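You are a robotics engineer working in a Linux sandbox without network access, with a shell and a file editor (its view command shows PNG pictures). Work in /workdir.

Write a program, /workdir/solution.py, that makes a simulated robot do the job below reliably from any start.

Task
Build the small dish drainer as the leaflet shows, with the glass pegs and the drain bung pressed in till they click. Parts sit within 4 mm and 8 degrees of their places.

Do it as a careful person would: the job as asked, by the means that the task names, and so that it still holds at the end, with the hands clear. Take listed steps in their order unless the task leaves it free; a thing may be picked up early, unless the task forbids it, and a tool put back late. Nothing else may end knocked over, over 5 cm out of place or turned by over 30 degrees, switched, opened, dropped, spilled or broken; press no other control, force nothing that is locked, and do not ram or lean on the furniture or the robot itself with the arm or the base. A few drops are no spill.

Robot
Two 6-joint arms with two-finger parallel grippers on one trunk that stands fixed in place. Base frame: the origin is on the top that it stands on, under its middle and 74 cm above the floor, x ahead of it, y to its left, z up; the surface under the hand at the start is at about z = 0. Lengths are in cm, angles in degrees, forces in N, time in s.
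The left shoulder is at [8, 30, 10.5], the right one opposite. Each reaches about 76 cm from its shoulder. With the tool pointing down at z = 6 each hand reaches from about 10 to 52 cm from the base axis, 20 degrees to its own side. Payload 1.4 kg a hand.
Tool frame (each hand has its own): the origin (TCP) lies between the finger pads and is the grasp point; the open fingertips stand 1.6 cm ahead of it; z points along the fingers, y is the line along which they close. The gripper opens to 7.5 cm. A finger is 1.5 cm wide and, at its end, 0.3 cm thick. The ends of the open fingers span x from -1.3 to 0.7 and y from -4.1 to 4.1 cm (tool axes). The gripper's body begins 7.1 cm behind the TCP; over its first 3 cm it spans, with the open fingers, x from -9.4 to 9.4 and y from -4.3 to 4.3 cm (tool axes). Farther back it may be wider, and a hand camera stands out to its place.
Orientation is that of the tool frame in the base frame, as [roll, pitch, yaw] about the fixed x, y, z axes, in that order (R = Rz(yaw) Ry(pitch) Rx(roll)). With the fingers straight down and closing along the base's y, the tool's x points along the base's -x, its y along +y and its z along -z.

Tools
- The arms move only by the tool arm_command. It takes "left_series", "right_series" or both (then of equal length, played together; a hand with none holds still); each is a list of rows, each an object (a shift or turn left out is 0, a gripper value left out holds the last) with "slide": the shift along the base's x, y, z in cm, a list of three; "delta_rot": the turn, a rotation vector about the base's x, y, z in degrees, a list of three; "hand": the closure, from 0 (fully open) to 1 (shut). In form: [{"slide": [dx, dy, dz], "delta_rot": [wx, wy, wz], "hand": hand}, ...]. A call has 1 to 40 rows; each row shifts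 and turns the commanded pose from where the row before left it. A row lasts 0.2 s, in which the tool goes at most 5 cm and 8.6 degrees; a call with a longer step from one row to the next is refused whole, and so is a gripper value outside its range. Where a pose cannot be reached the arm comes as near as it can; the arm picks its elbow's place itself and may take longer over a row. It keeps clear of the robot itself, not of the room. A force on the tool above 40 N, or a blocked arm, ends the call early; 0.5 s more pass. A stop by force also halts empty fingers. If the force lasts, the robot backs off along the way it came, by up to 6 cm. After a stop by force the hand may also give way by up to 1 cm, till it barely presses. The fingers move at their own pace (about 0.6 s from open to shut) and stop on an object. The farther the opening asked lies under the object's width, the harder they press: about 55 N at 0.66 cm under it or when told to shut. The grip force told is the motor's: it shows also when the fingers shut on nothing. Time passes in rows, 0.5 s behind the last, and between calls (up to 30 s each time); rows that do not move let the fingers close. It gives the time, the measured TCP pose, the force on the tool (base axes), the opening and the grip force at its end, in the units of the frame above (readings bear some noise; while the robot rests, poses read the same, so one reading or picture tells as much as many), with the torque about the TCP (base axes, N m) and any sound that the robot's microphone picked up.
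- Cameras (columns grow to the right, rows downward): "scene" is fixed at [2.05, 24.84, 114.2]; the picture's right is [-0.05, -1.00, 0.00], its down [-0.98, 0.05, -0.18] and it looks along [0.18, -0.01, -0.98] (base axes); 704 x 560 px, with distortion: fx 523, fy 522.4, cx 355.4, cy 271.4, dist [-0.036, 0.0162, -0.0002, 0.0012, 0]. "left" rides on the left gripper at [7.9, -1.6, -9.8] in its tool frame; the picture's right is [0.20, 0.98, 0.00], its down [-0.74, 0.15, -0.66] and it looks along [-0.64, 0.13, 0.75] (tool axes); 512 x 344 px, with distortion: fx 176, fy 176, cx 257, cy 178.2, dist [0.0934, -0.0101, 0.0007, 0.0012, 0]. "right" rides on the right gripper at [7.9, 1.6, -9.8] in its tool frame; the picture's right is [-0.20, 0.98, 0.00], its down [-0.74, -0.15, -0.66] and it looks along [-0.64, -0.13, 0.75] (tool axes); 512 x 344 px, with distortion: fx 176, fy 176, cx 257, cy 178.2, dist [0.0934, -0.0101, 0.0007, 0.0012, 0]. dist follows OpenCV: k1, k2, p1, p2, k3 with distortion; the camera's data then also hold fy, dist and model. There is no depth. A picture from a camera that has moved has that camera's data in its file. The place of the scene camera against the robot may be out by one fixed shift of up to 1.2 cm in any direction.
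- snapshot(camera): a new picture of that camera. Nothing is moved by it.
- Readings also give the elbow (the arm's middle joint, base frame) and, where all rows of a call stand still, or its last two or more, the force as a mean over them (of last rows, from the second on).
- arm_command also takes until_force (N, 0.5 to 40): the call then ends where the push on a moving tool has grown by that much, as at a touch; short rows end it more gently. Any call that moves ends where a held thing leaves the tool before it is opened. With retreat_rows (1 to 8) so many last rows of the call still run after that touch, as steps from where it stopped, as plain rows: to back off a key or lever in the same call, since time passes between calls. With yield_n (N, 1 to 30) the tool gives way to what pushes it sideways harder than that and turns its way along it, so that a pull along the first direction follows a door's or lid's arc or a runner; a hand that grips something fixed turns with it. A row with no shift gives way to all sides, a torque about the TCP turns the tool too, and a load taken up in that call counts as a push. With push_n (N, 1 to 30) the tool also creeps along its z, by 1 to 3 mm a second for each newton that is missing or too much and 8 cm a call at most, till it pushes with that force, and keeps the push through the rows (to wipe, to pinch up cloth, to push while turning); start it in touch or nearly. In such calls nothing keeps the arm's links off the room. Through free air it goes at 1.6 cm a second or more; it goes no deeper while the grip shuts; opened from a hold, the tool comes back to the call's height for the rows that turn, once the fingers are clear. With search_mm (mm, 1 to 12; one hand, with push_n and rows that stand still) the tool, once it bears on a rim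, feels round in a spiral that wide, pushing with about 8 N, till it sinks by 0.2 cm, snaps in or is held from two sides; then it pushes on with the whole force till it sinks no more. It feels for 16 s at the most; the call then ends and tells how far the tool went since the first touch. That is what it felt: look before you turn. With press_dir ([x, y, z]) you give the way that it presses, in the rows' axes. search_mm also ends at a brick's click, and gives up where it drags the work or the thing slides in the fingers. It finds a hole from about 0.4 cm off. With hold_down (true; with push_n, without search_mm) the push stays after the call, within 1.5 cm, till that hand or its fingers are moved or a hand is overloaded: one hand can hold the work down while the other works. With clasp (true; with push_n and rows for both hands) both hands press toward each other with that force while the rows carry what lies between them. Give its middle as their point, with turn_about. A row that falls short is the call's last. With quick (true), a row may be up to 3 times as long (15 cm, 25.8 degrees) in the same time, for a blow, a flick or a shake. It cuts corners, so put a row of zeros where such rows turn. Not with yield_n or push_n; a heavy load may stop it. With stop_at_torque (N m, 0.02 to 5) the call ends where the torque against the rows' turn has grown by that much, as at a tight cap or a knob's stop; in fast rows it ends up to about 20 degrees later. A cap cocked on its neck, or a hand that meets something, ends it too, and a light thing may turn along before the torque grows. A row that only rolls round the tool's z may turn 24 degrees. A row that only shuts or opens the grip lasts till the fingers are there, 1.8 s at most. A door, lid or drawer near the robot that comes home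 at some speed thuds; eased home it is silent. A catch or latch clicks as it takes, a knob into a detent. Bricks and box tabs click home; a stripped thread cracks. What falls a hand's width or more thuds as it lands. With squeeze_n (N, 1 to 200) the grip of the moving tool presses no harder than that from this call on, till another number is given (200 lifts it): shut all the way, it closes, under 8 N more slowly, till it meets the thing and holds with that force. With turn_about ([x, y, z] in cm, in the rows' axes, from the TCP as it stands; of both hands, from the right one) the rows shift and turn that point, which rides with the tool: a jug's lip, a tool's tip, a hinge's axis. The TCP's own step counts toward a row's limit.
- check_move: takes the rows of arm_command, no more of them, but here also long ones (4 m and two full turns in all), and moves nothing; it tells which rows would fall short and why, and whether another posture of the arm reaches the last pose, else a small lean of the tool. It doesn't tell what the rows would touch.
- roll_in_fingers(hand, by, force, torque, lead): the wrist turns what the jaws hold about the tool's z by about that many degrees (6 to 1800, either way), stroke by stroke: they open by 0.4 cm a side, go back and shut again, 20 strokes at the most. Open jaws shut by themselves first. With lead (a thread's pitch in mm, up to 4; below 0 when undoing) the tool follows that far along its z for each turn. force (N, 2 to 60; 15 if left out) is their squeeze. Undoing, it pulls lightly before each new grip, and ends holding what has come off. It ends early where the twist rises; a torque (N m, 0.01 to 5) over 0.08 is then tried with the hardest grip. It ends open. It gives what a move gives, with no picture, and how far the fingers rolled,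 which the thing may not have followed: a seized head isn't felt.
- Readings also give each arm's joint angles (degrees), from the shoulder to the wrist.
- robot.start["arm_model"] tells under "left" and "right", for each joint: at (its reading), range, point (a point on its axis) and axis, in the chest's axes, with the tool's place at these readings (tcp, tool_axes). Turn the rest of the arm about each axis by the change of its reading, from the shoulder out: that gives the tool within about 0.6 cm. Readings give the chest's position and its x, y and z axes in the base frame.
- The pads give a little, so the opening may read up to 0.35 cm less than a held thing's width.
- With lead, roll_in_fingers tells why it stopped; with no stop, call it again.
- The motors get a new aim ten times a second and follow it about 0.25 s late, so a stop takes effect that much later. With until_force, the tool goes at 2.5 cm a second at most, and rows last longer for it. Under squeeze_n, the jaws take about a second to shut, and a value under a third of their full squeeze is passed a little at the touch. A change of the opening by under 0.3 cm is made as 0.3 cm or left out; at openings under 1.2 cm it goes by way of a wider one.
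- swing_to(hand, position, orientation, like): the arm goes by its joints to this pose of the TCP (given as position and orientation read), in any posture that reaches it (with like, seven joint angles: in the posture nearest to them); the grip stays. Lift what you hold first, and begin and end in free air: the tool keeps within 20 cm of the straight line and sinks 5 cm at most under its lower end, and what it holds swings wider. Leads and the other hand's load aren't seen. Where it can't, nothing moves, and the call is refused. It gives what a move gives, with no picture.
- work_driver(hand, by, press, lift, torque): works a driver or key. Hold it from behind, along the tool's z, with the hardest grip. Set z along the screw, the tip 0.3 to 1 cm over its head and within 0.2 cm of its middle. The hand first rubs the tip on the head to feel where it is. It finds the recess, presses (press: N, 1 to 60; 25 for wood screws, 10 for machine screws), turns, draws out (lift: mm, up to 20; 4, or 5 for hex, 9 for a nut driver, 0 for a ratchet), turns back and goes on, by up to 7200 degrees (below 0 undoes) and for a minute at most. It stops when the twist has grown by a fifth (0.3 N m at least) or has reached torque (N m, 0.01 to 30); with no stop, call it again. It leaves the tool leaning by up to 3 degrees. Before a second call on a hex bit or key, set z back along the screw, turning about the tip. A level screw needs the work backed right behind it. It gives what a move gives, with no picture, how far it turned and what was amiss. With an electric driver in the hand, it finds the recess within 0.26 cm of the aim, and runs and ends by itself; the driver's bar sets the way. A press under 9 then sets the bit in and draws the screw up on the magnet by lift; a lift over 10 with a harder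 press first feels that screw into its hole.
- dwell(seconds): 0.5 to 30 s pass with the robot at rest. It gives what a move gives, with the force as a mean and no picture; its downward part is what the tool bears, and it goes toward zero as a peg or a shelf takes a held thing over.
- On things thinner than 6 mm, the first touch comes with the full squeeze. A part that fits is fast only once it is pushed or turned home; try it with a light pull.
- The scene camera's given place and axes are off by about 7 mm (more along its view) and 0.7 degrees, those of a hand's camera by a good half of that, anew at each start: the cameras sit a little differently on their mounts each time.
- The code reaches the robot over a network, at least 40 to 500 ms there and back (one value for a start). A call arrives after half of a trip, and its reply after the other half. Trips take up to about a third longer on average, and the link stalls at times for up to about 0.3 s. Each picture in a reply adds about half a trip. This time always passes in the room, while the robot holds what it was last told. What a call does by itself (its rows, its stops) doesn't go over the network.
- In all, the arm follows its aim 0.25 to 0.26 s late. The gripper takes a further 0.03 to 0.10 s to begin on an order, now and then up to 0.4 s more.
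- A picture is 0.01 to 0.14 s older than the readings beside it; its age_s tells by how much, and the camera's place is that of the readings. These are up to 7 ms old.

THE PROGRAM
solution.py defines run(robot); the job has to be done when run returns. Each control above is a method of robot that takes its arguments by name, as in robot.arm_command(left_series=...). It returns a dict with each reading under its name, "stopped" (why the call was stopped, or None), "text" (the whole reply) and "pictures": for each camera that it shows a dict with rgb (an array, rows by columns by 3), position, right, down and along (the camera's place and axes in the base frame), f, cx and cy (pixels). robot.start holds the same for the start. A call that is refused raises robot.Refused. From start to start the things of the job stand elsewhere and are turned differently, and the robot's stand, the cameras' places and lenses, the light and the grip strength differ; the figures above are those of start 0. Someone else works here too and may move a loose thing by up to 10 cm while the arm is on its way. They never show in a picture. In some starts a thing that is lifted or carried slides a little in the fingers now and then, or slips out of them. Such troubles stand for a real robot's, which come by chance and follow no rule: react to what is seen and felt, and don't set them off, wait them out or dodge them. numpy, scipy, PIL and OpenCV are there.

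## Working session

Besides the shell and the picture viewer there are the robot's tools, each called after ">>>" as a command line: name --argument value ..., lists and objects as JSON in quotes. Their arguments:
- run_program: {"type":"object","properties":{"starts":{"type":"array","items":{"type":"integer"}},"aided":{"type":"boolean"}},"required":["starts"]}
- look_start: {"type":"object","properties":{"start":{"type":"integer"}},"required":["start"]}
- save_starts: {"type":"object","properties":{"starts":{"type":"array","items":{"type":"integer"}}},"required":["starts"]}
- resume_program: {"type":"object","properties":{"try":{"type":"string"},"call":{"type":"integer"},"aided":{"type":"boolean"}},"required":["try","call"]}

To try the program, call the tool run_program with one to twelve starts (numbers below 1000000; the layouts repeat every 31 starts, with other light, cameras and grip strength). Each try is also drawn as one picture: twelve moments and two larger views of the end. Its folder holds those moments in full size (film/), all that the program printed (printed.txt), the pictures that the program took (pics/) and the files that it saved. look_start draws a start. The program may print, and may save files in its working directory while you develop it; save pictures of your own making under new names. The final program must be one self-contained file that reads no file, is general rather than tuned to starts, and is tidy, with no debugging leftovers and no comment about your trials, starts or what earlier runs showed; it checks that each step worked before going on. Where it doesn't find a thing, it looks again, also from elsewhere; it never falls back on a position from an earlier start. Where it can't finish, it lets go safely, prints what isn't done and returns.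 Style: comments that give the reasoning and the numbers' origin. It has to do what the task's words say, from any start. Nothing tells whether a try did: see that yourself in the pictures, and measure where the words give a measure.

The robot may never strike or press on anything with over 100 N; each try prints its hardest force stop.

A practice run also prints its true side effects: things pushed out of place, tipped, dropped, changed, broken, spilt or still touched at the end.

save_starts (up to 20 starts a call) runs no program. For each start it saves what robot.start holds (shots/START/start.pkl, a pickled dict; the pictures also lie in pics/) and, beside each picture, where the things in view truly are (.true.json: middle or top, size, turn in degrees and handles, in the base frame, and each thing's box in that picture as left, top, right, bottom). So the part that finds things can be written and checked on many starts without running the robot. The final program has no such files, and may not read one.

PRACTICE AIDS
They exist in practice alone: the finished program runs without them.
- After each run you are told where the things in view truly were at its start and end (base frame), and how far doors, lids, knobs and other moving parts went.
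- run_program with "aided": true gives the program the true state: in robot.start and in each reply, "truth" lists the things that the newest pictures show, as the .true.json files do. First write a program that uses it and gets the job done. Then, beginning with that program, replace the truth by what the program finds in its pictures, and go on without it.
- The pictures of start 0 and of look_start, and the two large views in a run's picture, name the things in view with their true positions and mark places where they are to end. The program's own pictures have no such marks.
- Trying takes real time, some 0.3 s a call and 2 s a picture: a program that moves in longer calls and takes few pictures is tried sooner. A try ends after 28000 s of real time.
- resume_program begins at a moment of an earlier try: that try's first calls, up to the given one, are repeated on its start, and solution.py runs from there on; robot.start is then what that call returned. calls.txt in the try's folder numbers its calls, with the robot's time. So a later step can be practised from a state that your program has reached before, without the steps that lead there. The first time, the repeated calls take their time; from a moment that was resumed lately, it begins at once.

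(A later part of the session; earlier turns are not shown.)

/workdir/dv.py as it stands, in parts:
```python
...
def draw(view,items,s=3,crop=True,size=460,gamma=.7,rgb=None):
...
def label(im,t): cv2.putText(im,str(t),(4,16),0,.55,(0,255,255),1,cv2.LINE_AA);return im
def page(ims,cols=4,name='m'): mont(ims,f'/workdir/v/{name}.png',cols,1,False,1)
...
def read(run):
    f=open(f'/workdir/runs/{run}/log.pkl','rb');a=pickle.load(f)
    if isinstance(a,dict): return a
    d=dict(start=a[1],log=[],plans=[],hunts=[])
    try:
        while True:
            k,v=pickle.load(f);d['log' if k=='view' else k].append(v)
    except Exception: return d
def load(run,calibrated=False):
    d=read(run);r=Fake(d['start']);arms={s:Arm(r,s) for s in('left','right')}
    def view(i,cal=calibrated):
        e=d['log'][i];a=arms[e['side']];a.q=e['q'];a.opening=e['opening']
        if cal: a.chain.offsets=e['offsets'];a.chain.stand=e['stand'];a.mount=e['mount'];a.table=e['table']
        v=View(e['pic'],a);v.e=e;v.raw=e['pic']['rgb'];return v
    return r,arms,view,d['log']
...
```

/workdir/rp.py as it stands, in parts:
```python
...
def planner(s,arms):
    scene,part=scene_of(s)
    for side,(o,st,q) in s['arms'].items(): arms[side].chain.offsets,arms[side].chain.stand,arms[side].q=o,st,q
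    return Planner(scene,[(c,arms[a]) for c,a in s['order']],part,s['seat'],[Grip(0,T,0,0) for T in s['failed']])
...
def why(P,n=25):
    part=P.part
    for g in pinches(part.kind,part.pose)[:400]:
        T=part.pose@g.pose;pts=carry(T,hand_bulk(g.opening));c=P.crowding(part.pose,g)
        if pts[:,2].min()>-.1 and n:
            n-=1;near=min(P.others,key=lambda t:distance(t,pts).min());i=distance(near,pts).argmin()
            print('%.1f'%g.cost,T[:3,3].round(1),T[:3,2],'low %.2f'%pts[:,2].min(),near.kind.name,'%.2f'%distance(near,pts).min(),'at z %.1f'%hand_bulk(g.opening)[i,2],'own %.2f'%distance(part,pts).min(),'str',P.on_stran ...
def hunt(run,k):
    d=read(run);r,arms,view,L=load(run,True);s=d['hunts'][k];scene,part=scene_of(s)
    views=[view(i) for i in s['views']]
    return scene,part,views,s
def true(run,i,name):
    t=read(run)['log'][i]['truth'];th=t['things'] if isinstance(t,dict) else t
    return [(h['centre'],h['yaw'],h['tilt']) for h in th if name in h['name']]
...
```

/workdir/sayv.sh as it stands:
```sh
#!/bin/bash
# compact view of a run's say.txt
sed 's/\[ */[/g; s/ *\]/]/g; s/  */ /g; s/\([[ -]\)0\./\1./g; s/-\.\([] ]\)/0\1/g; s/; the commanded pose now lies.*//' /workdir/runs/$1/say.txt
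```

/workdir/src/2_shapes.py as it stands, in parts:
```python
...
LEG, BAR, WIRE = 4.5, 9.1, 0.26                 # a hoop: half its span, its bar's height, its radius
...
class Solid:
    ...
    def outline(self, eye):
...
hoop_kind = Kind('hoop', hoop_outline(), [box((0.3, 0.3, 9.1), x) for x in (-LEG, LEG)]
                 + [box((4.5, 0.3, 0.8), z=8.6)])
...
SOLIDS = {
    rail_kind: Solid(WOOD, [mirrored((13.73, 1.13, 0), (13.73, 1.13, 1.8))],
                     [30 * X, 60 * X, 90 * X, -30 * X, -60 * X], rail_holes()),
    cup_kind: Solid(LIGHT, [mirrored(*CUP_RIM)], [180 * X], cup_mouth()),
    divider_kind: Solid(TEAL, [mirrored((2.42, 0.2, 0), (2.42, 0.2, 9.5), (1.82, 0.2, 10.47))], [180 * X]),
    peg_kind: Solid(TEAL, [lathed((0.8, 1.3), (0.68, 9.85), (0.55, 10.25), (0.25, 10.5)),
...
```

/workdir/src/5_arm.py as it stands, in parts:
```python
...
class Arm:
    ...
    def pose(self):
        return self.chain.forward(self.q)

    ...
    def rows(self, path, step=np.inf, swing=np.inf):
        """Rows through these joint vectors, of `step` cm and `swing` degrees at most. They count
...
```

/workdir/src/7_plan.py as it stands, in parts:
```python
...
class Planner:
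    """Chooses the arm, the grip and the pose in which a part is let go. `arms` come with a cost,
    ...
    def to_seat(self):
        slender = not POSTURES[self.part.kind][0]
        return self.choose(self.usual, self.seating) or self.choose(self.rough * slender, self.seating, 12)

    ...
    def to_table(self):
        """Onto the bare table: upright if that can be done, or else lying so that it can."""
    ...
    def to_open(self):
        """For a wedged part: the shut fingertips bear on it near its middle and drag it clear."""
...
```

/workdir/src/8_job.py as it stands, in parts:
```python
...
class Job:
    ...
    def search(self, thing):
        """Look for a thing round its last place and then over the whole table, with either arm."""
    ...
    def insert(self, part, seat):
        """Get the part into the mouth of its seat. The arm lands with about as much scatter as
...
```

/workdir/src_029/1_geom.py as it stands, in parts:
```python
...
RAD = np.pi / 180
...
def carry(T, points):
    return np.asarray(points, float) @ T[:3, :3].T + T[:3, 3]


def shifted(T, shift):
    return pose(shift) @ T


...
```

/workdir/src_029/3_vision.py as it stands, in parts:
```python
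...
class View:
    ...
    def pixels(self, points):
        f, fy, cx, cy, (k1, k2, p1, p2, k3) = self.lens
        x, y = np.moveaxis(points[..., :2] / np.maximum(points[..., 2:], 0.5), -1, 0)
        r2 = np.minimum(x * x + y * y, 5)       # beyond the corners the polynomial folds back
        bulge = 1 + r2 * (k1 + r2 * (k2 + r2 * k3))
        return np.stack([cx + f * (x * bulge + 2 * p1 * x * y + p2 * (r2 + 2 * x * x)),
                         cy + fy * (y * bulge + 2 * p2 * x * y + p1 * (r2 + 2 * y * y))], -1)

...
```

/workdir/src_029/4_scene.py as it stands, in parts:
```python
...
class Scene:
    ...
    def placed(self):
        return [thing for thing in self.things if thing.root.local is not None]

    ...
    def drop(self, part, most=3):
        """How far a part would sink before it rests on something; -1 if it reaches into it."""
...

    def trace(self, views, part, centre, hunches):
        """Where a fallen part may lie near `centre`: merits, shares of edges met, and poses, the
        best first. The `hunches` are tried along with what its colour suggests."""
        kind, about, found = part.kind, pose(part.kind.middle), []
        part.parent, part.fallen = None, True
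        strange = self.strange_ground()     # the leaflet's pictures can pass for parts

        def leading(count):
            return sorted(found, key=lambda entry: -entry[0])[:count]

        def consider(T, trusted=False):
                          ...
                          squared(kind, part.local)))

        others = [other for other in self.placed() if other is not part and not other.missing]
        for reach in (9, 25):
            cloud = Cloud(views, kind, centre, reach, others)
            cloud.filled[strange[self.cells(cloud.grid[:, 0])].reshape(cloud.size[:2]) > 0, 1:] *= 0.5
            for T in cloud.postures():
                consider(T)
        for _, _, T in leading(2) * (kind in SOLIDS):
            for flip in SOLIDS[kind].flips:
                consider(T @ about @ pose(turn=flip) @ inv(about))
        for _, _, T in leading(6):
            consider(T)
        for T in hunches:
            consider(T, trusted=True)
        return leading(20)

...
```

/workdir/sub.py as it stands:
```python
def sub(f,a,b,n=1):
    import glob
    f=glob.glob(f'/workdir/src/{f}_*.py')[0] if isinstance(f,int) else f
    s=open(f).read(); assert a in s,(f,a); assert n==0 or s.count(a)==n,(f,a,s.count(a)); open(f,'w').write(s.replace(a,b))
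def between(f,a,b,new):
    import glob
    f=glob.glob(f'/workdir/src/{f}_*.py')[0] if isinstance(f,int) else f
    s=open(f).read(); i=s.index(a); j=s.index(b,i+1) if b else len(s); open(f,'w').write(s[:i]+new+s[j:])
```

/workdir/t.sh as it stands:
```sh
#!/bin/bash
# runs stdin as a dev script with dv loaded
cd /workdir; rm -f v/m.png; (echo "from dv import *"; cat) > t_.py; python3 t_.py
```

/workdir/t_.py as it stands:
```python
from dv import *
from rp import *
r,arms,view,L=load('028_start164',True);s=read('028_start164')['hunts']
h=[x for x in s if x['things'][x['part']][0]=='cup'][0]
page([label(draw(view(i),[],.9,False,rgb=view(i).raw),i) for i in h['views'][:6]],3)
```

View /workdir/v/m.png

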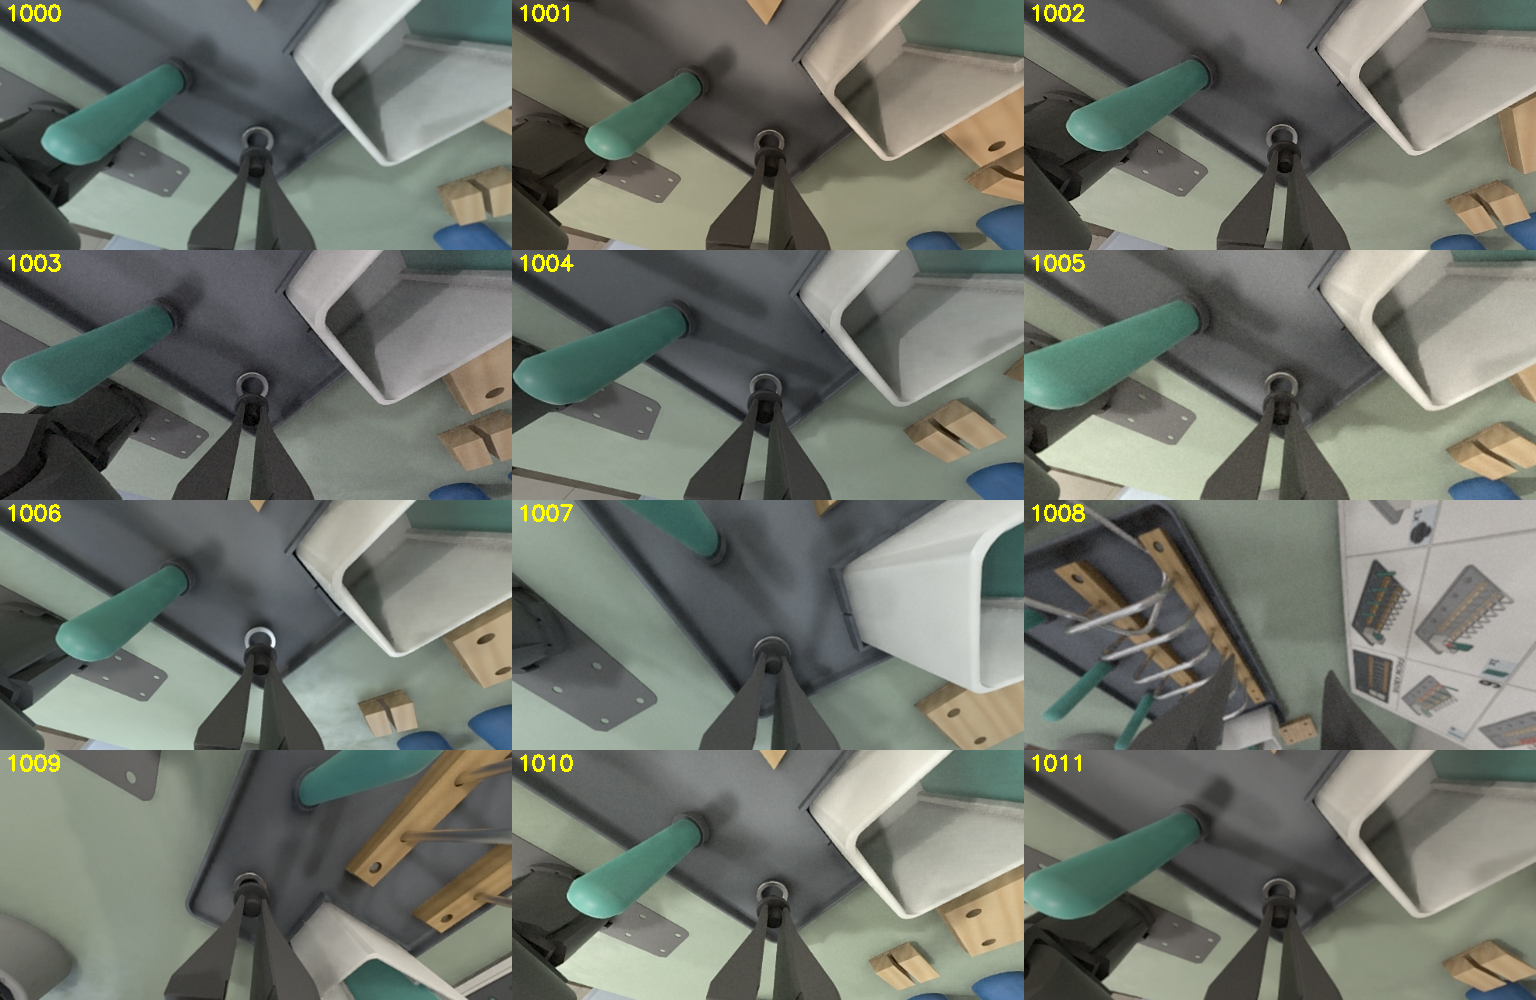

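```bash
cd /workdir; cat resc.sh; python3 - <<'E'
import glob,re
for f in sorted(glob.glob('runs/02[3-8]_*/say.txt')):
    s=re.sub(r'\[ +','[',re.sub(r' +',' ',open(f).read()))
    B=s.split('\n== ')[1:]
    for i,b in enumerate(B):
        if b.startswith('hoop 0') and re.search('hoop (was dropped|slipped)',b):
            j=i+1;ev=[]
            while j<len(B) and B[j].startswith('hoop') and not B[j].startswith('hoop 0'):
                t=re.findall(r'TROUBLE (.*)',B[j]);t=t[0] if t else 'ok'
                ev.append('D' if 'wedged' in t else 'M' if 'between' in t else 'S' if 'slipped' in t else 'X' if 'neither' in t else 'N' if 'not found' in t else 'o' if t=='ok' else '?');j+=1
            l=re.findall(r'(LIES .*|HOME \w+)',B[i+1]) if i+1<len(B) else ''
            d=re.findall(r'DROP hoop (\d) (.*?\])',b)
            print(f[5:17],d[0] if d else 'REAL',l[:1],''.join(ev))
E
```

```text
#!/bin/bash
# the rescue's lines of a run
for r in $(ls runs | grep "^$1"); do echo "# $r"; ./sayv.sh $r | sed -E 's/ L[0-9.]+//g; s/ x \[[^]]*\] \[[^]]*\]//' | awk '/^== /{on=($3>0); h=$0; if(on)print h} /DROP/{print h, $0} on && /TRACE|LIES|HOME|plan|stoop|pinched|inhand|SET|PECK|placed|NOTE f|BARRED|TROUBLE/' | sed -E 's/ ?>[0-9]+ t[0-9]+.*asked//' | cut -c1-${W:-170}; done
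023_start44/ REAL [] o
025_start63/ ('1', '[32.67 63.01 12.24]') ['LIES [52.2 45.65 1.19] [-0.04 1. 0.08] sink 0.30'] MX
026_start107 REAL ['LIES [15.1 64.69 1.39] [-0.53 -0.85 0. ] sink -1.00'] o????????
026_start111 REAL ['HOME hoop'] o
027_start124 ('2', '[33.02 46.07 3.56]') ['LIES [33.07 40.89 2.88] [0.03 -1. -0. ] sink -0.10'] oo
027_start124 ('1', '[35.81 53.01 14.87]') ['LIES [39.27 65.33 2.09] [0.95 0.32 -0. ] sink -0.70'] ooo
027_start132 ('0', '[28.08 66.55 6.19]') ['LIES [26.33 66.48 6.93] [-0.74 -0.28 0.61] sink -0.00'] oo
027_start132 ('0', '[24.74 65.2 6.14]') ['HOME hoop'] o
027_start136 ('2', '[32.79 41.77 3.35]') ['LIES [32.55 41.85 7.28] [0. -0. 1.] sink -0.10'] o
027_start136 ('1', '[34.52 41.98 14.39]') ['LIES [36.87 39.64 2.23] [0.37 -0.91 0.18] sink -0.00'] oo
027_start140 ('0', '[44.33 40.22 5.09]') ['LIES [50.23 40.32 0.38] [0.99 0.15 -0.02] sink -0.10'] oSoo
027_start140 ('2', '[31.35 18.79 3.17]') ['LIES [31.8 13.62 2.95] [0.01 -1. -0.02] sink -0.30'] oo
027_start140 ('1', '[37.7 36.76 14.25]') ['LIES [51.53 42.74 0.36] [-0.54 -0.84 -0. ] sink -0.30'] oo
027_start144 ('1', '[32.83 50.76 14.41]') ['LIES [34.95 59.85 3.37] [0.04 -1. -0.01] sink -0.00'] MMMMo
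027_start150 ('2', '[31.88 22.18 3.25]') ['LIES [31.76 22.22 7.37] [0.01 -0. 1. ] sink -0.20'] o
027_start151 ('1', '[31.17 58.88 14.73]') ['LIES [17.18 54.29 1.59] [-0.06 -0.97 0.25] sink -0.20'] oo
027_start151 ('1', '[26.37 65.09 13.57]') ['HOME hoop'] o
027_start152 ('2', '[26.08 49.21 2.85]') ['LIES [25.96 49.1 7.26] [0. 0.01 1. ] sink -0.00'] o
027_start152 ('0', '[29.64 66.63 6.36]') ['LIES [35.27 66.64 2.79] [0.86 -0.06 -0.5 ] sink -0.50'] X
027_start152 ('1', '[27.87 54.9 14.85]') ['LIES [40.69 51.1 0.39] [0.41 0.91 -0.02] sink -0.10'] ooo
027_start153 ('1', '[32.22 66.83 11.69]') ['LIES [30.69 66.7 7.88] [-0.22 0.07 0.97] sink -0.60'] X
027_start153 ('1', '[25.55 66.04 13.64]') ['HOME hoop'] o
027_start154 ('1', '[29.21 64.54 12. ]') ['LIES [28.18 63.9 5.74] [0.58 0.11 -0.81] sink -1.00'] X
028_start161 REAL ['HOME hoop'] o
028_start161 ('1', '[21.13 62.91 13.96]') ['LIES [13.75 61.7 -0.4 ] [-0.97 -0.23 -0.04] sink -0.90'] Doo
028_start163 ('0', '[21.22 64.48 4.79]') ['LIES [10.59 70.21 2.08] [0.98 0.13 -0.14] sink -1.00'] DDDX
028_start164 ('1', '[32.16 38.88 12.23]') ['LIES [34.03 34.49 2.16] [-0.07 -1. 0.06] sink -0.10'] oo
028_start165 ('2', '[27.73 48.11 4.68]') ['LIES [26.98 52.92 2.95] [-0.08 1. 0.03] sink -1.00'] ooDoo
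028_start166 ('2', '[29.5 44.19 2.9 ]') ['LIES [29.39 46.13 6.19] [0.03 0.42 0.91] sink -1.00'] oo
028_start167 ('1', '[32.86 35.28 11.99]') ['HOME base'] o
028_start168 ('1', '[27.84 63.13 12.16]') ['LIES [24.63 66.34 7.8 ] [-0.82 -0.57 -0.06] sink -0.70'] oo
028_start168 ('0', '[24.44 62.76 4.22]') ['LIES [24.39 62.91 7.74] [0. 0. 1.] sink -0.20'] o
028_start169 ('0', '[22.97 65.41 5.13]') ['LIES [23.01 65.69 5.79] [0.65 -0.02 -0.76] sink -1.00'] X
028_start169 ('0', '[16.37 66.18 4.48]') ['LIES [17.76 66.33 7.61] [0.47 -0.12 0.87] sink -0.70'] oo
028_start170 ('1', '[25.61 58.01 14.35]') ['LIES [45.99 61.63 0.36] [-0.63 0.78 -0. ] sink -0.20'] ?oo
028_start171 ('0', '[43.82 40.85 4.04]') ['HOME hoop'] o
028_start171 ('0', '[40.54 40.34 5.41]') ['LIES [50.48 10.58 5.7 ] [0. -1. 0.02] sink 0.90'] DDDX
```

```bash
cd /workdir; ./t.sh <<'E'
from rp import *
ims=[]
for run,at in (('027_start152',(35.3,66.6)),('027_start153',(30.7,66.7)),('027_start154',(28.2,63.9)),('028_start169',(23,65.7)),('028_start163',(10.6,70.2)),('028_start171',(50.5,10.6))):
    d=read(run);r,arms,view,L=load(run,True)
    S=[s for s in d.get('plans',[]) if s['things'][s['part']][0]=='hoop' and norm(carry(s['things'][s['part']][1],hoop_kind.middle)[:2]-at)<1 and s['things'][s['part']][2]]
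    if not S: print(run,'none');continue
    s=S[0];T=s['things'][s['part']][1];n=s['n']
    print(run,n,carry(T,hoop_kind.middle),T[:3,2],T[:3,0],[h for h in true(run,n-1,'hoop') if h[2]>8])
    for i in (n-7,n-5,n-4,n-2):
        v=view(i);ims.append(label(draw(v,[(hoop_kind.outline.rows[::3],inv(v.camera)@T)],size=300,rgb=v.raw),f'{run[-3:]} {i}'))
page([np.hstack(ims[k:k+4]) for k in range(0,len(ims),4)],1)
E
```

```text
Traceback (most recent call last):
  File "/workdir/t_.py", line 5, in <module>
    d=read(run);r,arms,view,L=load(run,True)
  File "/workdir/dv.py", line 27, in read
    f=open(f'/workdir/runs/{run}/log.pkl','rb');a=pickle.load(f)
FileNotFoundError: [Errno 2] No such file or directory: '/workdir/runs/027_start152/log.pkl'
```

View /workdir/v/m.png

```text
The path /workdir/v/m.png does not exist. Please provide a valid path.
```

```bash
cd /workdir; ls runs/02[6-8]*/log.pkl | tr '\n' ' '; df -h /workdir | tail -1; ./t.sh <<'E'
from rp import *
import os
ims=[]
for run,at in (('027_start152',(35.3,66.6)),('027_start153',(30.7,66.7)),('027_start154',(28.2,63.9)),('028_start169',(23,65.7)),('028_start163',(10.6,70.2)),('028_start171',(50.5,10.6))):
    if not os.path.exists(f'runs/{run}/log.pkl'): continue
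    d=read(run);r,arms,view,L=load(run,True)
    S=[s for s in d.get('plans',[]) if s['things'][s['part']][0]=='hoop' and norm(carry(s['things'][s['part']][1],hoop_kind.middle)[:2]-at)<1 and s['things'][s['part']][2]]
    if not S: print(run,'none');continue
    s=S[0];T=s['things'][s['part']][1];n=s['n']
    print(run,n,carry(T,hoop_kind.middle),T[:3,2],T[:3,0],[h for h in true(run,n-1,'hoop') if h[2]>8])
    for i in (n-7,n-5,n-4,n-2):
        v=view(i);ims.append(label(draw(v,[(hoop_kind.outline.rows[::3],inv(v.camera)@T)],size=300,rgb=v.raw),f'{run[-3:]} {i}'))
page([np.hstack(ims[k:k+4]) for k in range(0,len(ims),4)],1)
E
```

```text
runs/026_start102/log.pkl runs/026_start104/log.pkl runs/026_start107/log.pkl runs/026_start108/log.pkl runs/026_start110/log.pkl runs/026_start111/log.pkl runs/026_start112/log.pkl runs/026_start116/log.pkl runs/026_start117/log.pkl runs/026_start118/log.pkl runs/026_start97/log.pkl runs/026_start98/log.pkl runs/027_start124/log.pkl runs/027_start132/log.pkl runs/027_start136/log.pkl runs/027_start140/log.pkl runs/027_start146/log.pkl runs/027_start150/log.pkl runs/027_start151/log.pkl runs/027_start153/log.pkl runs/027_start154/log.pkl runs/028_start160/log.pkl runs/028_start161/log.pkl runs/028_start162/log.pkl runs/028_start163/log.pkl runs/028_start164/log.pkl runs/028_start165/log.pkl runs/028_start166/log.pkl runs/028_start167/log.pkl runs/028_start168/log.pkl runs/028_start169/log.pkl runs/028_start170/log.pkl runs/028_start171/log.pkl /dev/vda        252G   17G   65G  21% /
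027_start153 none
027_start154 57 [28.18 63.9   5.74] [ 0.58  0.11 -0.81] [-0.23  0.97 -0.03] [([26.9, 64.0, 6.9], 14.0, 36)]
028_start169 79 [23.01 65.69  5.79] [ 0.65 -0.02 -0.76] [ 0.03 -1.    0.05] [([22.4, 65.6, 6.8], 1.0, 42)]
028_start163 80 [10.59 70.21  2.08] [ 0.98  0.13 -0.14] [-0.13  0.99 -0.02] [([19.8, 64.3, 6.8], 25.0, 39)]
028_start171 91 [50.48 10.58  5.7 ] [ 0.   -1.    0.02] [ 0.15 -0.01 -0.99] [([38.6, 39.4, 7.0], 9.0, 34)]Traceback (most recent call last):
  File "/workdir/t_.py", line 14, in <module>
    page([np.hstack(ims[k:k+4]) for k in range(0,len(ims),4)],1)
          ~~~~~~~~~^^^^^^^^^^^^
    return _nx.concatenate(arrs, 1, dtype=dtype, casting=casting)
           ~~~~~~~~~~~~~~~^^^^^^^^^^^^^^^^^^^^^^^^^^^^^^^^^^^^^^^
ValueError: all the input array dimensions except for the concatenation axis must match exactly, but along dimension 0, the array at index 0 has size 750 and the array at index 1 has size 300
```

View /workdir/v/m.png

```text
The path /workdir/v/m.png does not exist. Please provide a valid path.
```

```bash
cd /workdir; ./t.sh <<'E'
from rp import *
import os
ims=[]
for run,at,tr in (('027_start154',(28.2,63.9),(26.9,64,6.9)),('028_start169',(23,65.7),(22.4,65.6,6.8)),('028_start163',(10.6,70.2),(19.8,64.3,6.8)),('028_start171',(50.5,10.6),(38.6,39.4,7))):
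    d=read(run);r,arms,view,L=load(run,True)
    s=[s for s in d['hunts'] if s['things'][s['part']][0]=='hoop' and norm(s['centre'][:2]-tr[:2])<5][0]
    print(run,s['views'],s['centre'],[carry(T,hoop_kind.middle) for T in s['hunches']])
    for i in np.array(s['views'])[[0,2,3,5,6]]:
        v=view(i);c=v.pixels(carry(inv(v.camera),tr));ims.append(label(draw(v,[],crop=(*c,170),size=330,rgb=v.raw),f'{run[-3:]} {i}'))
page([np.hstack(ims[k:k+5]) for k in range(0,len(ims),5)],1)
E
for r in 028_start163 028_start171 028_start169; do ./sayv.sh $r | grep -A12 'DROP hoop' | grep -E 'DROP|TRACE' | cut -c1-220; done
```

```text
027_start154 [50, 51, 52, 53, 54, 55, 56] [28.78 63.88 16.75] [array([28.78, 63.88,  8.15]), array([29.15, 64.1 ,  5.1 ]), array([33.64, 43.02,  5.5 ])]
028_start169 [44, 45, 46, 47, 48, 49, 50] [22.99 65.3   9.96] [array([22.99, 65.3 ,  7.76]), array([22.94, 65.07,  5.1 ]), array([30.72, 46.76,  5.5 ])]
028_start163 [45, 46, 47, 48, 49, 50, 51] [21.2  64.44  9.53] [array([21.2 , 64.44,  7.83]), array([21.27, 64.02,  5.1 ]), array([30.3 , 39.59,  5.5 ])]
028_start171 [56, 57, 58, 59, 60, 61, 62] [40.45 40.28 10.08] [array([40.45, 40.28,  7.78]), array([40.13, 39.96,  5.1 ]), array([31.67, 19.09,  5.5 ])]
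 DROP hoop 0 [21.22 64.48 4.79] c158
 TRACE v45 [21.2 64.44 9.53] 15/0.46 [21.6 64.3 4.9] [.04 .03 1.] 14/0.48 [7.7 70.9 1.9] [.98 .13 -.14] 5/0.55 [50.7 50.1 5.9] [.99 .16 .05]
 TRACE v52 [7.7 70.89 1.93] 6/0.46 [34.6 71.8 3.5] [1. -.03 .04] -4/0.00 [30.3 39.6 5.5] [. . 1.] -4/0.45 [34.7 75.1 5.5] [1. -.06 .04]
 TRACE v59 [34.56 71.84 3.47] 53/0.71 [10.6 70.2 2.1] [.98 .13 -.14] 52/0.68 [8.3 70.5 1.6] [1. . -.01] 52/0.70 [10.5 70.5 1.9] [.99 .09 -.09]
 TRACE v66 [30.3 39.59 .8] 16/0.51 [38.4 38.1 15.1] [-.16 .96 .21] 15/0.49 [47.5 42.9 4.9] [-.03 -1. .05] 4/0.53 [44.5 16.5 4.5] [-.03 -1. .04]
 TRACE v73 [38.37 38.06 15.15] 29/0.52 [47.4 43.9 5.2] [-.07 .99 .11] 21/0.52 [47.7 43.9 5.1] [-.12 .98 .17] 7/0.48 [51.8 40.2 0] [-.99 .08 .07]
 DROP hoop 0 [43.82 40.85 4.04] c185
 TRACE v39 [43.74 40.77 8.75] 135/0.82 [43.6 40.7 5.1] [. 0 1.] 68/0.66 [44. 40.6 5.2] [-.12 .1 .99] 59/0.63 [44.2 40.4 5.3] [-.18 .19 .96]
 DROP hoop 0 [40.54 40.34 5.41] c244
 TRACE v56 [40.45 40.28 10.08] 79/0.68 [41. 38.5 3.1] [.16 -.99 .01] 77/0.73 [40.9 38.5 2.8] [.16 -.99 -.01] 24/0.56 [28.5 44.3 5.1] [1. .01 .01]
 TRACE v63 [28.53 44.33 5.09] 40/0.61 [49.4 25.9 5.6] [.09 .99 -.06] 37/0.60 [49. 25.5 5.8] [.04 1. -.03] 35/0.54 [39.5 40.2 4.3] [0 .02 1.]
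 TRACE v70 [49.45 25.91 5.58] 74/0.64 [41.2 38.5 2.9] [.16 -.99 .] 58/0.65 [50.6 11.6 5.2] [.06 .99 -.12] 56/0.68 [51.4 10.3 5.3] [.17 -.95 -.24]
 TRACE v77 [50.61 11.6 5.22] 125/0.69 [50.5 10.6 5.7] [. -1. .02] 113/0.71 [51.1 9.3 5.6] [.04 -1. -.04] 110/0.67 [51.1 10.6 4.9] [-.02 1. .]
 TRACE v84 [31.67 19.09 .8] 99/0.60 [50.2 10. 5.2] [0 -1. -.04] 66/0.63 [51.3 9.1 4.4] [-.02 -1. .03] 63/0.59 [50.5 23.4 5.2] [-.06 1. .04]
 DROP hoop 2 [29.4 15.39 5.04] c631
 TRACE v214 [29.43 15.3 9.7] 183/0.86 [25.7 18.8 3.5] [.29 .78 .56] 183/0.85 [25.7 18.9 3.5] [.29 .77 .56] 133/0.81 [25.4 17.9 2.8] [-.3 -.79 -.54]
 DROP hoop 0 [22.97 65.41 5.13] c147
 TRACE v44 [22.99 65.3 9.96] 47/0.56 [22.5 65.4 5.1] [-.13 .02 .99] 45/0.50 [22.2 65.3 7.7] [-.1 -.01 1.] 39/0.62 [22.7 70. 5.1] [.11 -.26 .96]
 TRACE v51 [30.72 46.76 .8] 37/0.70 [22.5 75.9 3.9] [-.99 -.12 .07] 20/0.62 [21.3 75.7 3.7] [. -1. -.05] 18/0.57 [20.5 76. 3.8] [.17 .98 .1]
 TRACE v58 [22.46 75.87 3.93] 109/0.63 [23.5 65.3 10.8] [.02 .99 -.17] 105/0.63 [23.5 65.3 10.7] [.02 .99 -.16] 74/0.62 [24.4 65.9 9.5] [.06 .99 -.14]
 TRACE v65 [35.12 72.3 9.96] 112/0.79 [23. 65.7 5.8] [.65 -.02 -.76] 111/0.79 [23.2 65.7 5.6] [.65 -.02 -.76] 104/0.61 [23.9 64.6 10.5] [-.05 .95 -.32]
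 TRACE v72 [10.87 72.3 9.96] 47/0.76 [21.4 66. 6.3] [-.53 -.07 .84] 38/0.67 [21.5 66.2 6.2] [-.49 -.1 .86] 32/0.64 [22.7 65.9 5.5] [.61 -.01 -.79]
 DROP hoop 0 [16.37 66.18 4.48] c236
 TRACE v82 [16.43 66.17 9.28] 184/0.85 [17.8 66.3 6.9] [.47 -.12 .87] 182/0.84 [17.8 66.4 6.9] [.47 -.12 .87] 180/0.84 [17.8 66.4 6.9] [.47 -.12 .87]
```

View /workdir/v/m.png

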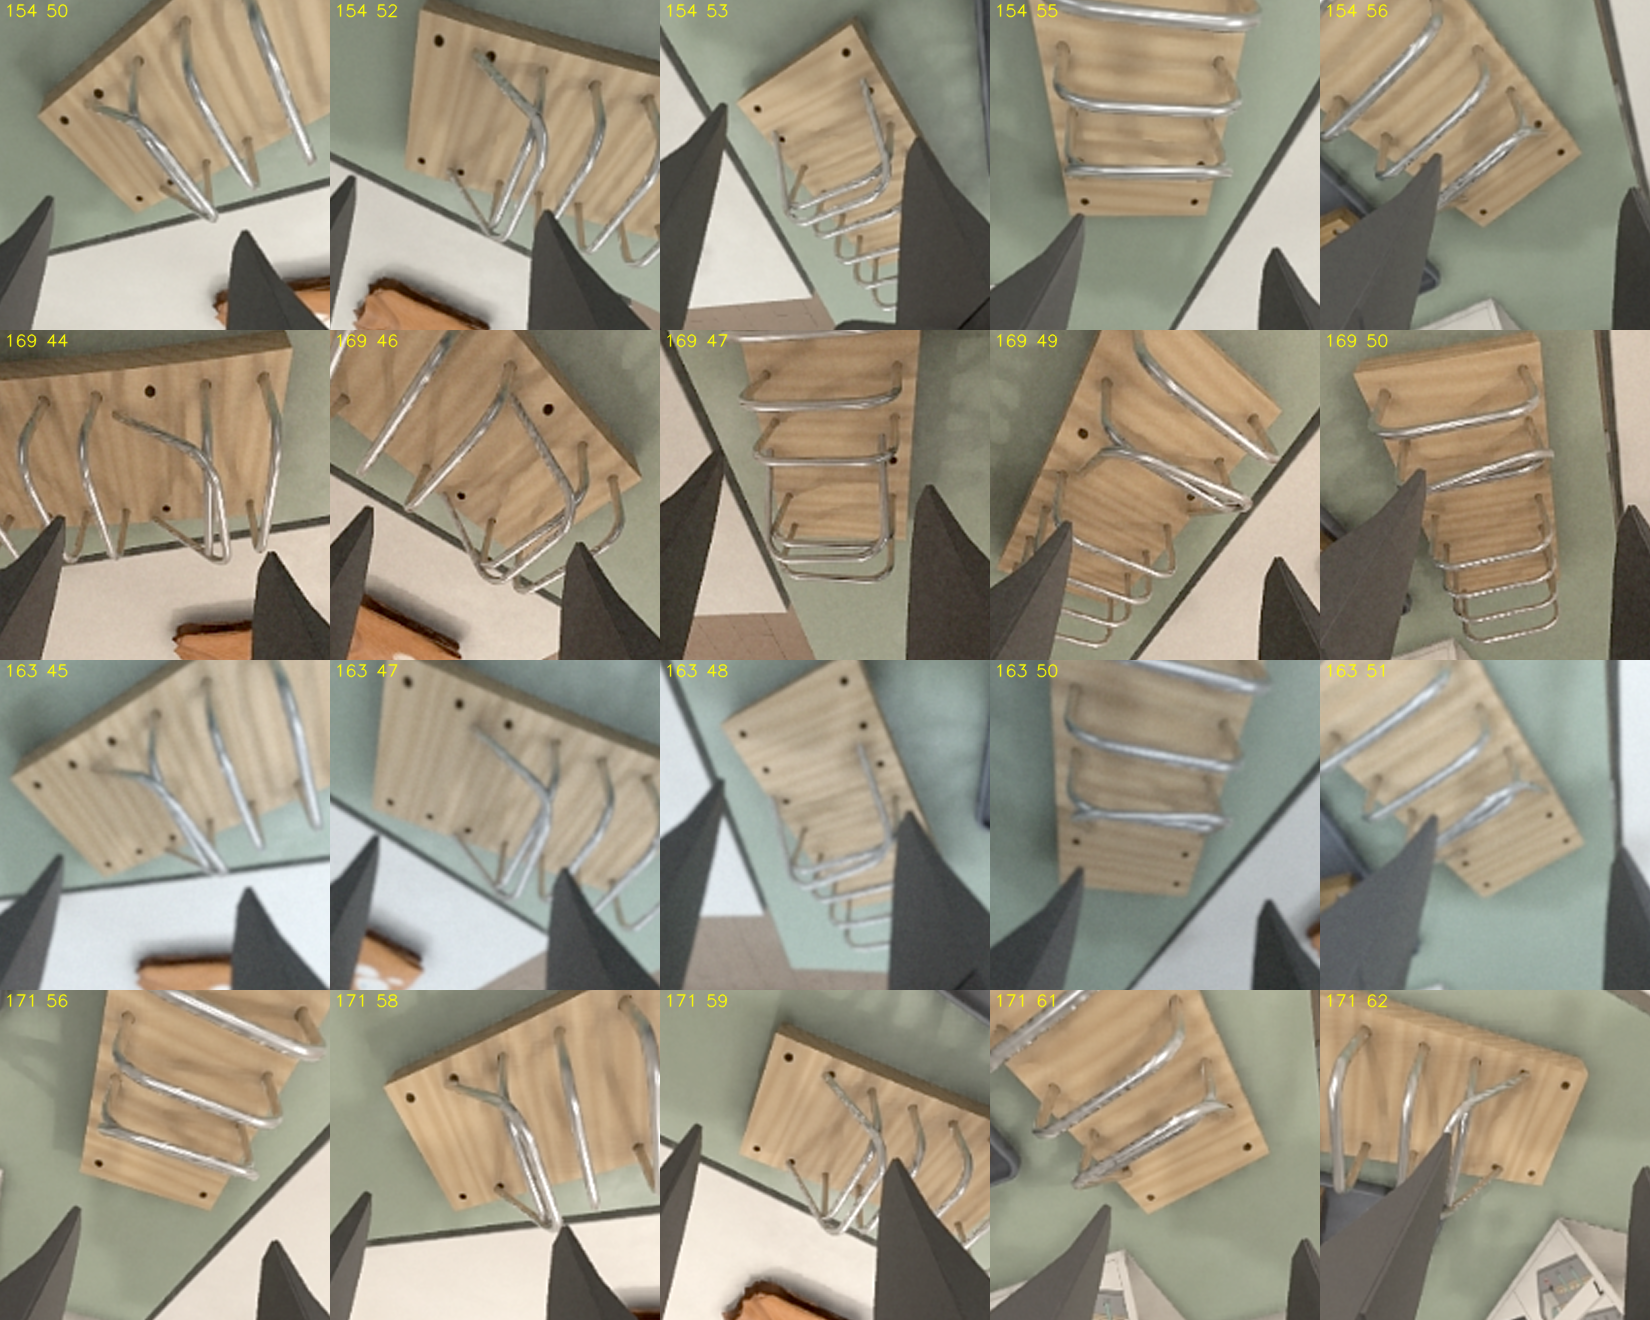

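```bash
cd /workdir; cat > /tmp/e.py <<'E'
import sys; sys.path.insert(0,'/workdir')
from sub import *
sub(4,"""    def trace(self, views, part, centre, hunches):""","""    def propped(self, hoop, centre):
        \"\"\"Poses in which a hoop leans on another one near `centre`. Colour does not find it there:
        its bar is in line with the other's, and its legs mirror the wood.\"\"\"
        found = []
        for other, lean in itertools.product(self.placed(), np.outer((-1, 1), range(22, 80, 8)).flat):
            if other.kind is hoop_kind and not other.fallen and norm((other.pose[:3, 3] - centre)[:2]) < 9:
                hoop.local = other.pose @ pose((0, (BAR + 0.6) * np.sin(lean * RAD), 3.5), lean * X)
                sink = self.drop(hoop, 5)
                found += [shifted(hoop.local, -sink * Z)] * bool(0 <= sink < 5)
        return found

    def trace(self, views, part, centre, hunches):""")
sub(4,"""        for _, _, T in leading(2) * (kind in SOLIDS):
""","""        for T in self.propped(part, centre) if kind is hoop_kind else ():
            consider(T)
        for _, _, T in leading(2) * (kind in SOLIDS):
""")
E
python3 /tmp/e.py; cat > /tmp/h1.py <<'E'
from rp import *
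for run,tr in (('027_start154',(26.9,64,6.9)),('028_start169',(22.4,65.6,6.8)),('028_start163',(19.8,64.3,6.8)),('028_start171',(38.6,39.4,7))):
    d=read(run);r,arms,view,L=load(run,True)
    k=[k for k,s in enumerate(d['hunts']) if s['things'][s['part']][0]=='hoop' and norm(s['centre'][:2]-tr[:2])<5][0]
    scene,part,views,s=hunt(run,k);t=time.time()
    part.fallen=True;n=len(scene.propped(part,s['centre']))
    f=scene.trace(views,part,s['centre'],s['hunches'])
    print(run,tr,n,'%.0fs'%(time.time()-t),*['%.0f/%.2f %s %s' % (m, sh, carry(T, hoop_kind.middle).round(1), T[:3, 2]) for m, sh, T in f[:4]])
    ps=[p for p in d['plans'] if p['n']>s['views'][-1]][0];P=planner(ps,arms)
    part=P.part;part.local=f[0][2];part.parent=None;sink=P.scene.drop(part);print(' sink',sink)
    P=Planner(P.scene,P.arms,part,ps['seat'],[])
    if not(P.to_seat() or P.to_table() or P.to_open()): why(P,12)
E
./t.sh < /tmp/h1.py
```

```text
027_start154 (26.9, 64, 6.9) 7 9s 112/0.88 [27.7 63.8  6.8] [-0.56 -0.14  0.82] 112/0.88 [27.6 63.8  6.8] [-0.56 -0.14  0.82] 81/0.87 [28.1 63.9  6. ] [-0.55 -0.15  0.82] 74/0.88 [28.2 63.9  5.7] [ 0.58  0.11 -0.81]
 sink -1.0
 plan 3.2 left grip 3.0 axis [ 0.3   0.07 -0.95] to [26.79 39.3   0.8 ] [0. 0. 1.] [-0.25  0.16 -0.96]
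028_start169 (22.4, 65.6, 6.8) 13 10s 159/0.87 [21.8 65.9  6.6] [-0.66  0.02  0.75] 159/0.87 [21.8 65.9  6.6] [-0.66  0.02  0.76] 131/0.78 [22.1 65.6  6.6] [-0.69  0.09  0.72] 124/0.77 [21.9 65.4  6.8] [-0.63 -0.02  0.78]
 sink -1
 plan 2.5 left grip 1.2 axis [ 0.31 -0.01 -0.95] to [24.21 42.47  0.8 ] [0. 0. 1.] [ 0.34 -0.19 -0.92]
028_start163 (19.8, 64.3, 6.8) 7 8s 77/0.68 [20.5 63.8  6.8] [-0.64 -0.2   0.74] 74/0.68 [20.4 63.8  6.8] [-0.64 -0.2   0.74] 65/0.64 [20.8 64.   6.5] [-0.7  -0.18  0.69] 58/0.64 [20.8 64.   6.4] [-0.7  -0.17  0.69]
 sink -1
 plan 1.0 left grip 0.3 axis [ 0.  0. -1.] to [21.52 38.31  0.8 ] [0. 0. 1.] [-0.13  0.66 -0.74]
028_start171 (38.6, 39.4, 7) 7 8s 99/0.85 [38.2 39.8  6.8] [-0.55 -0.1   0.83] 86/0.84 [38.7 39.9  6. ] [-0.56 -0.09  0.82] 85/0.84 [38.6 39.9  6.2] [-0.56 -0.08  0.82] 84/0.85 [38.6 39.7  6.3] [-0.54 -0.1   0.84]
 sink -1
 plan 2.2 left grip 2.2 axis [ 0.  0. -1.] to [22.67 19.07  0.8 ] [0. 0. 1.] [-0.    0.56 -0.83]
```

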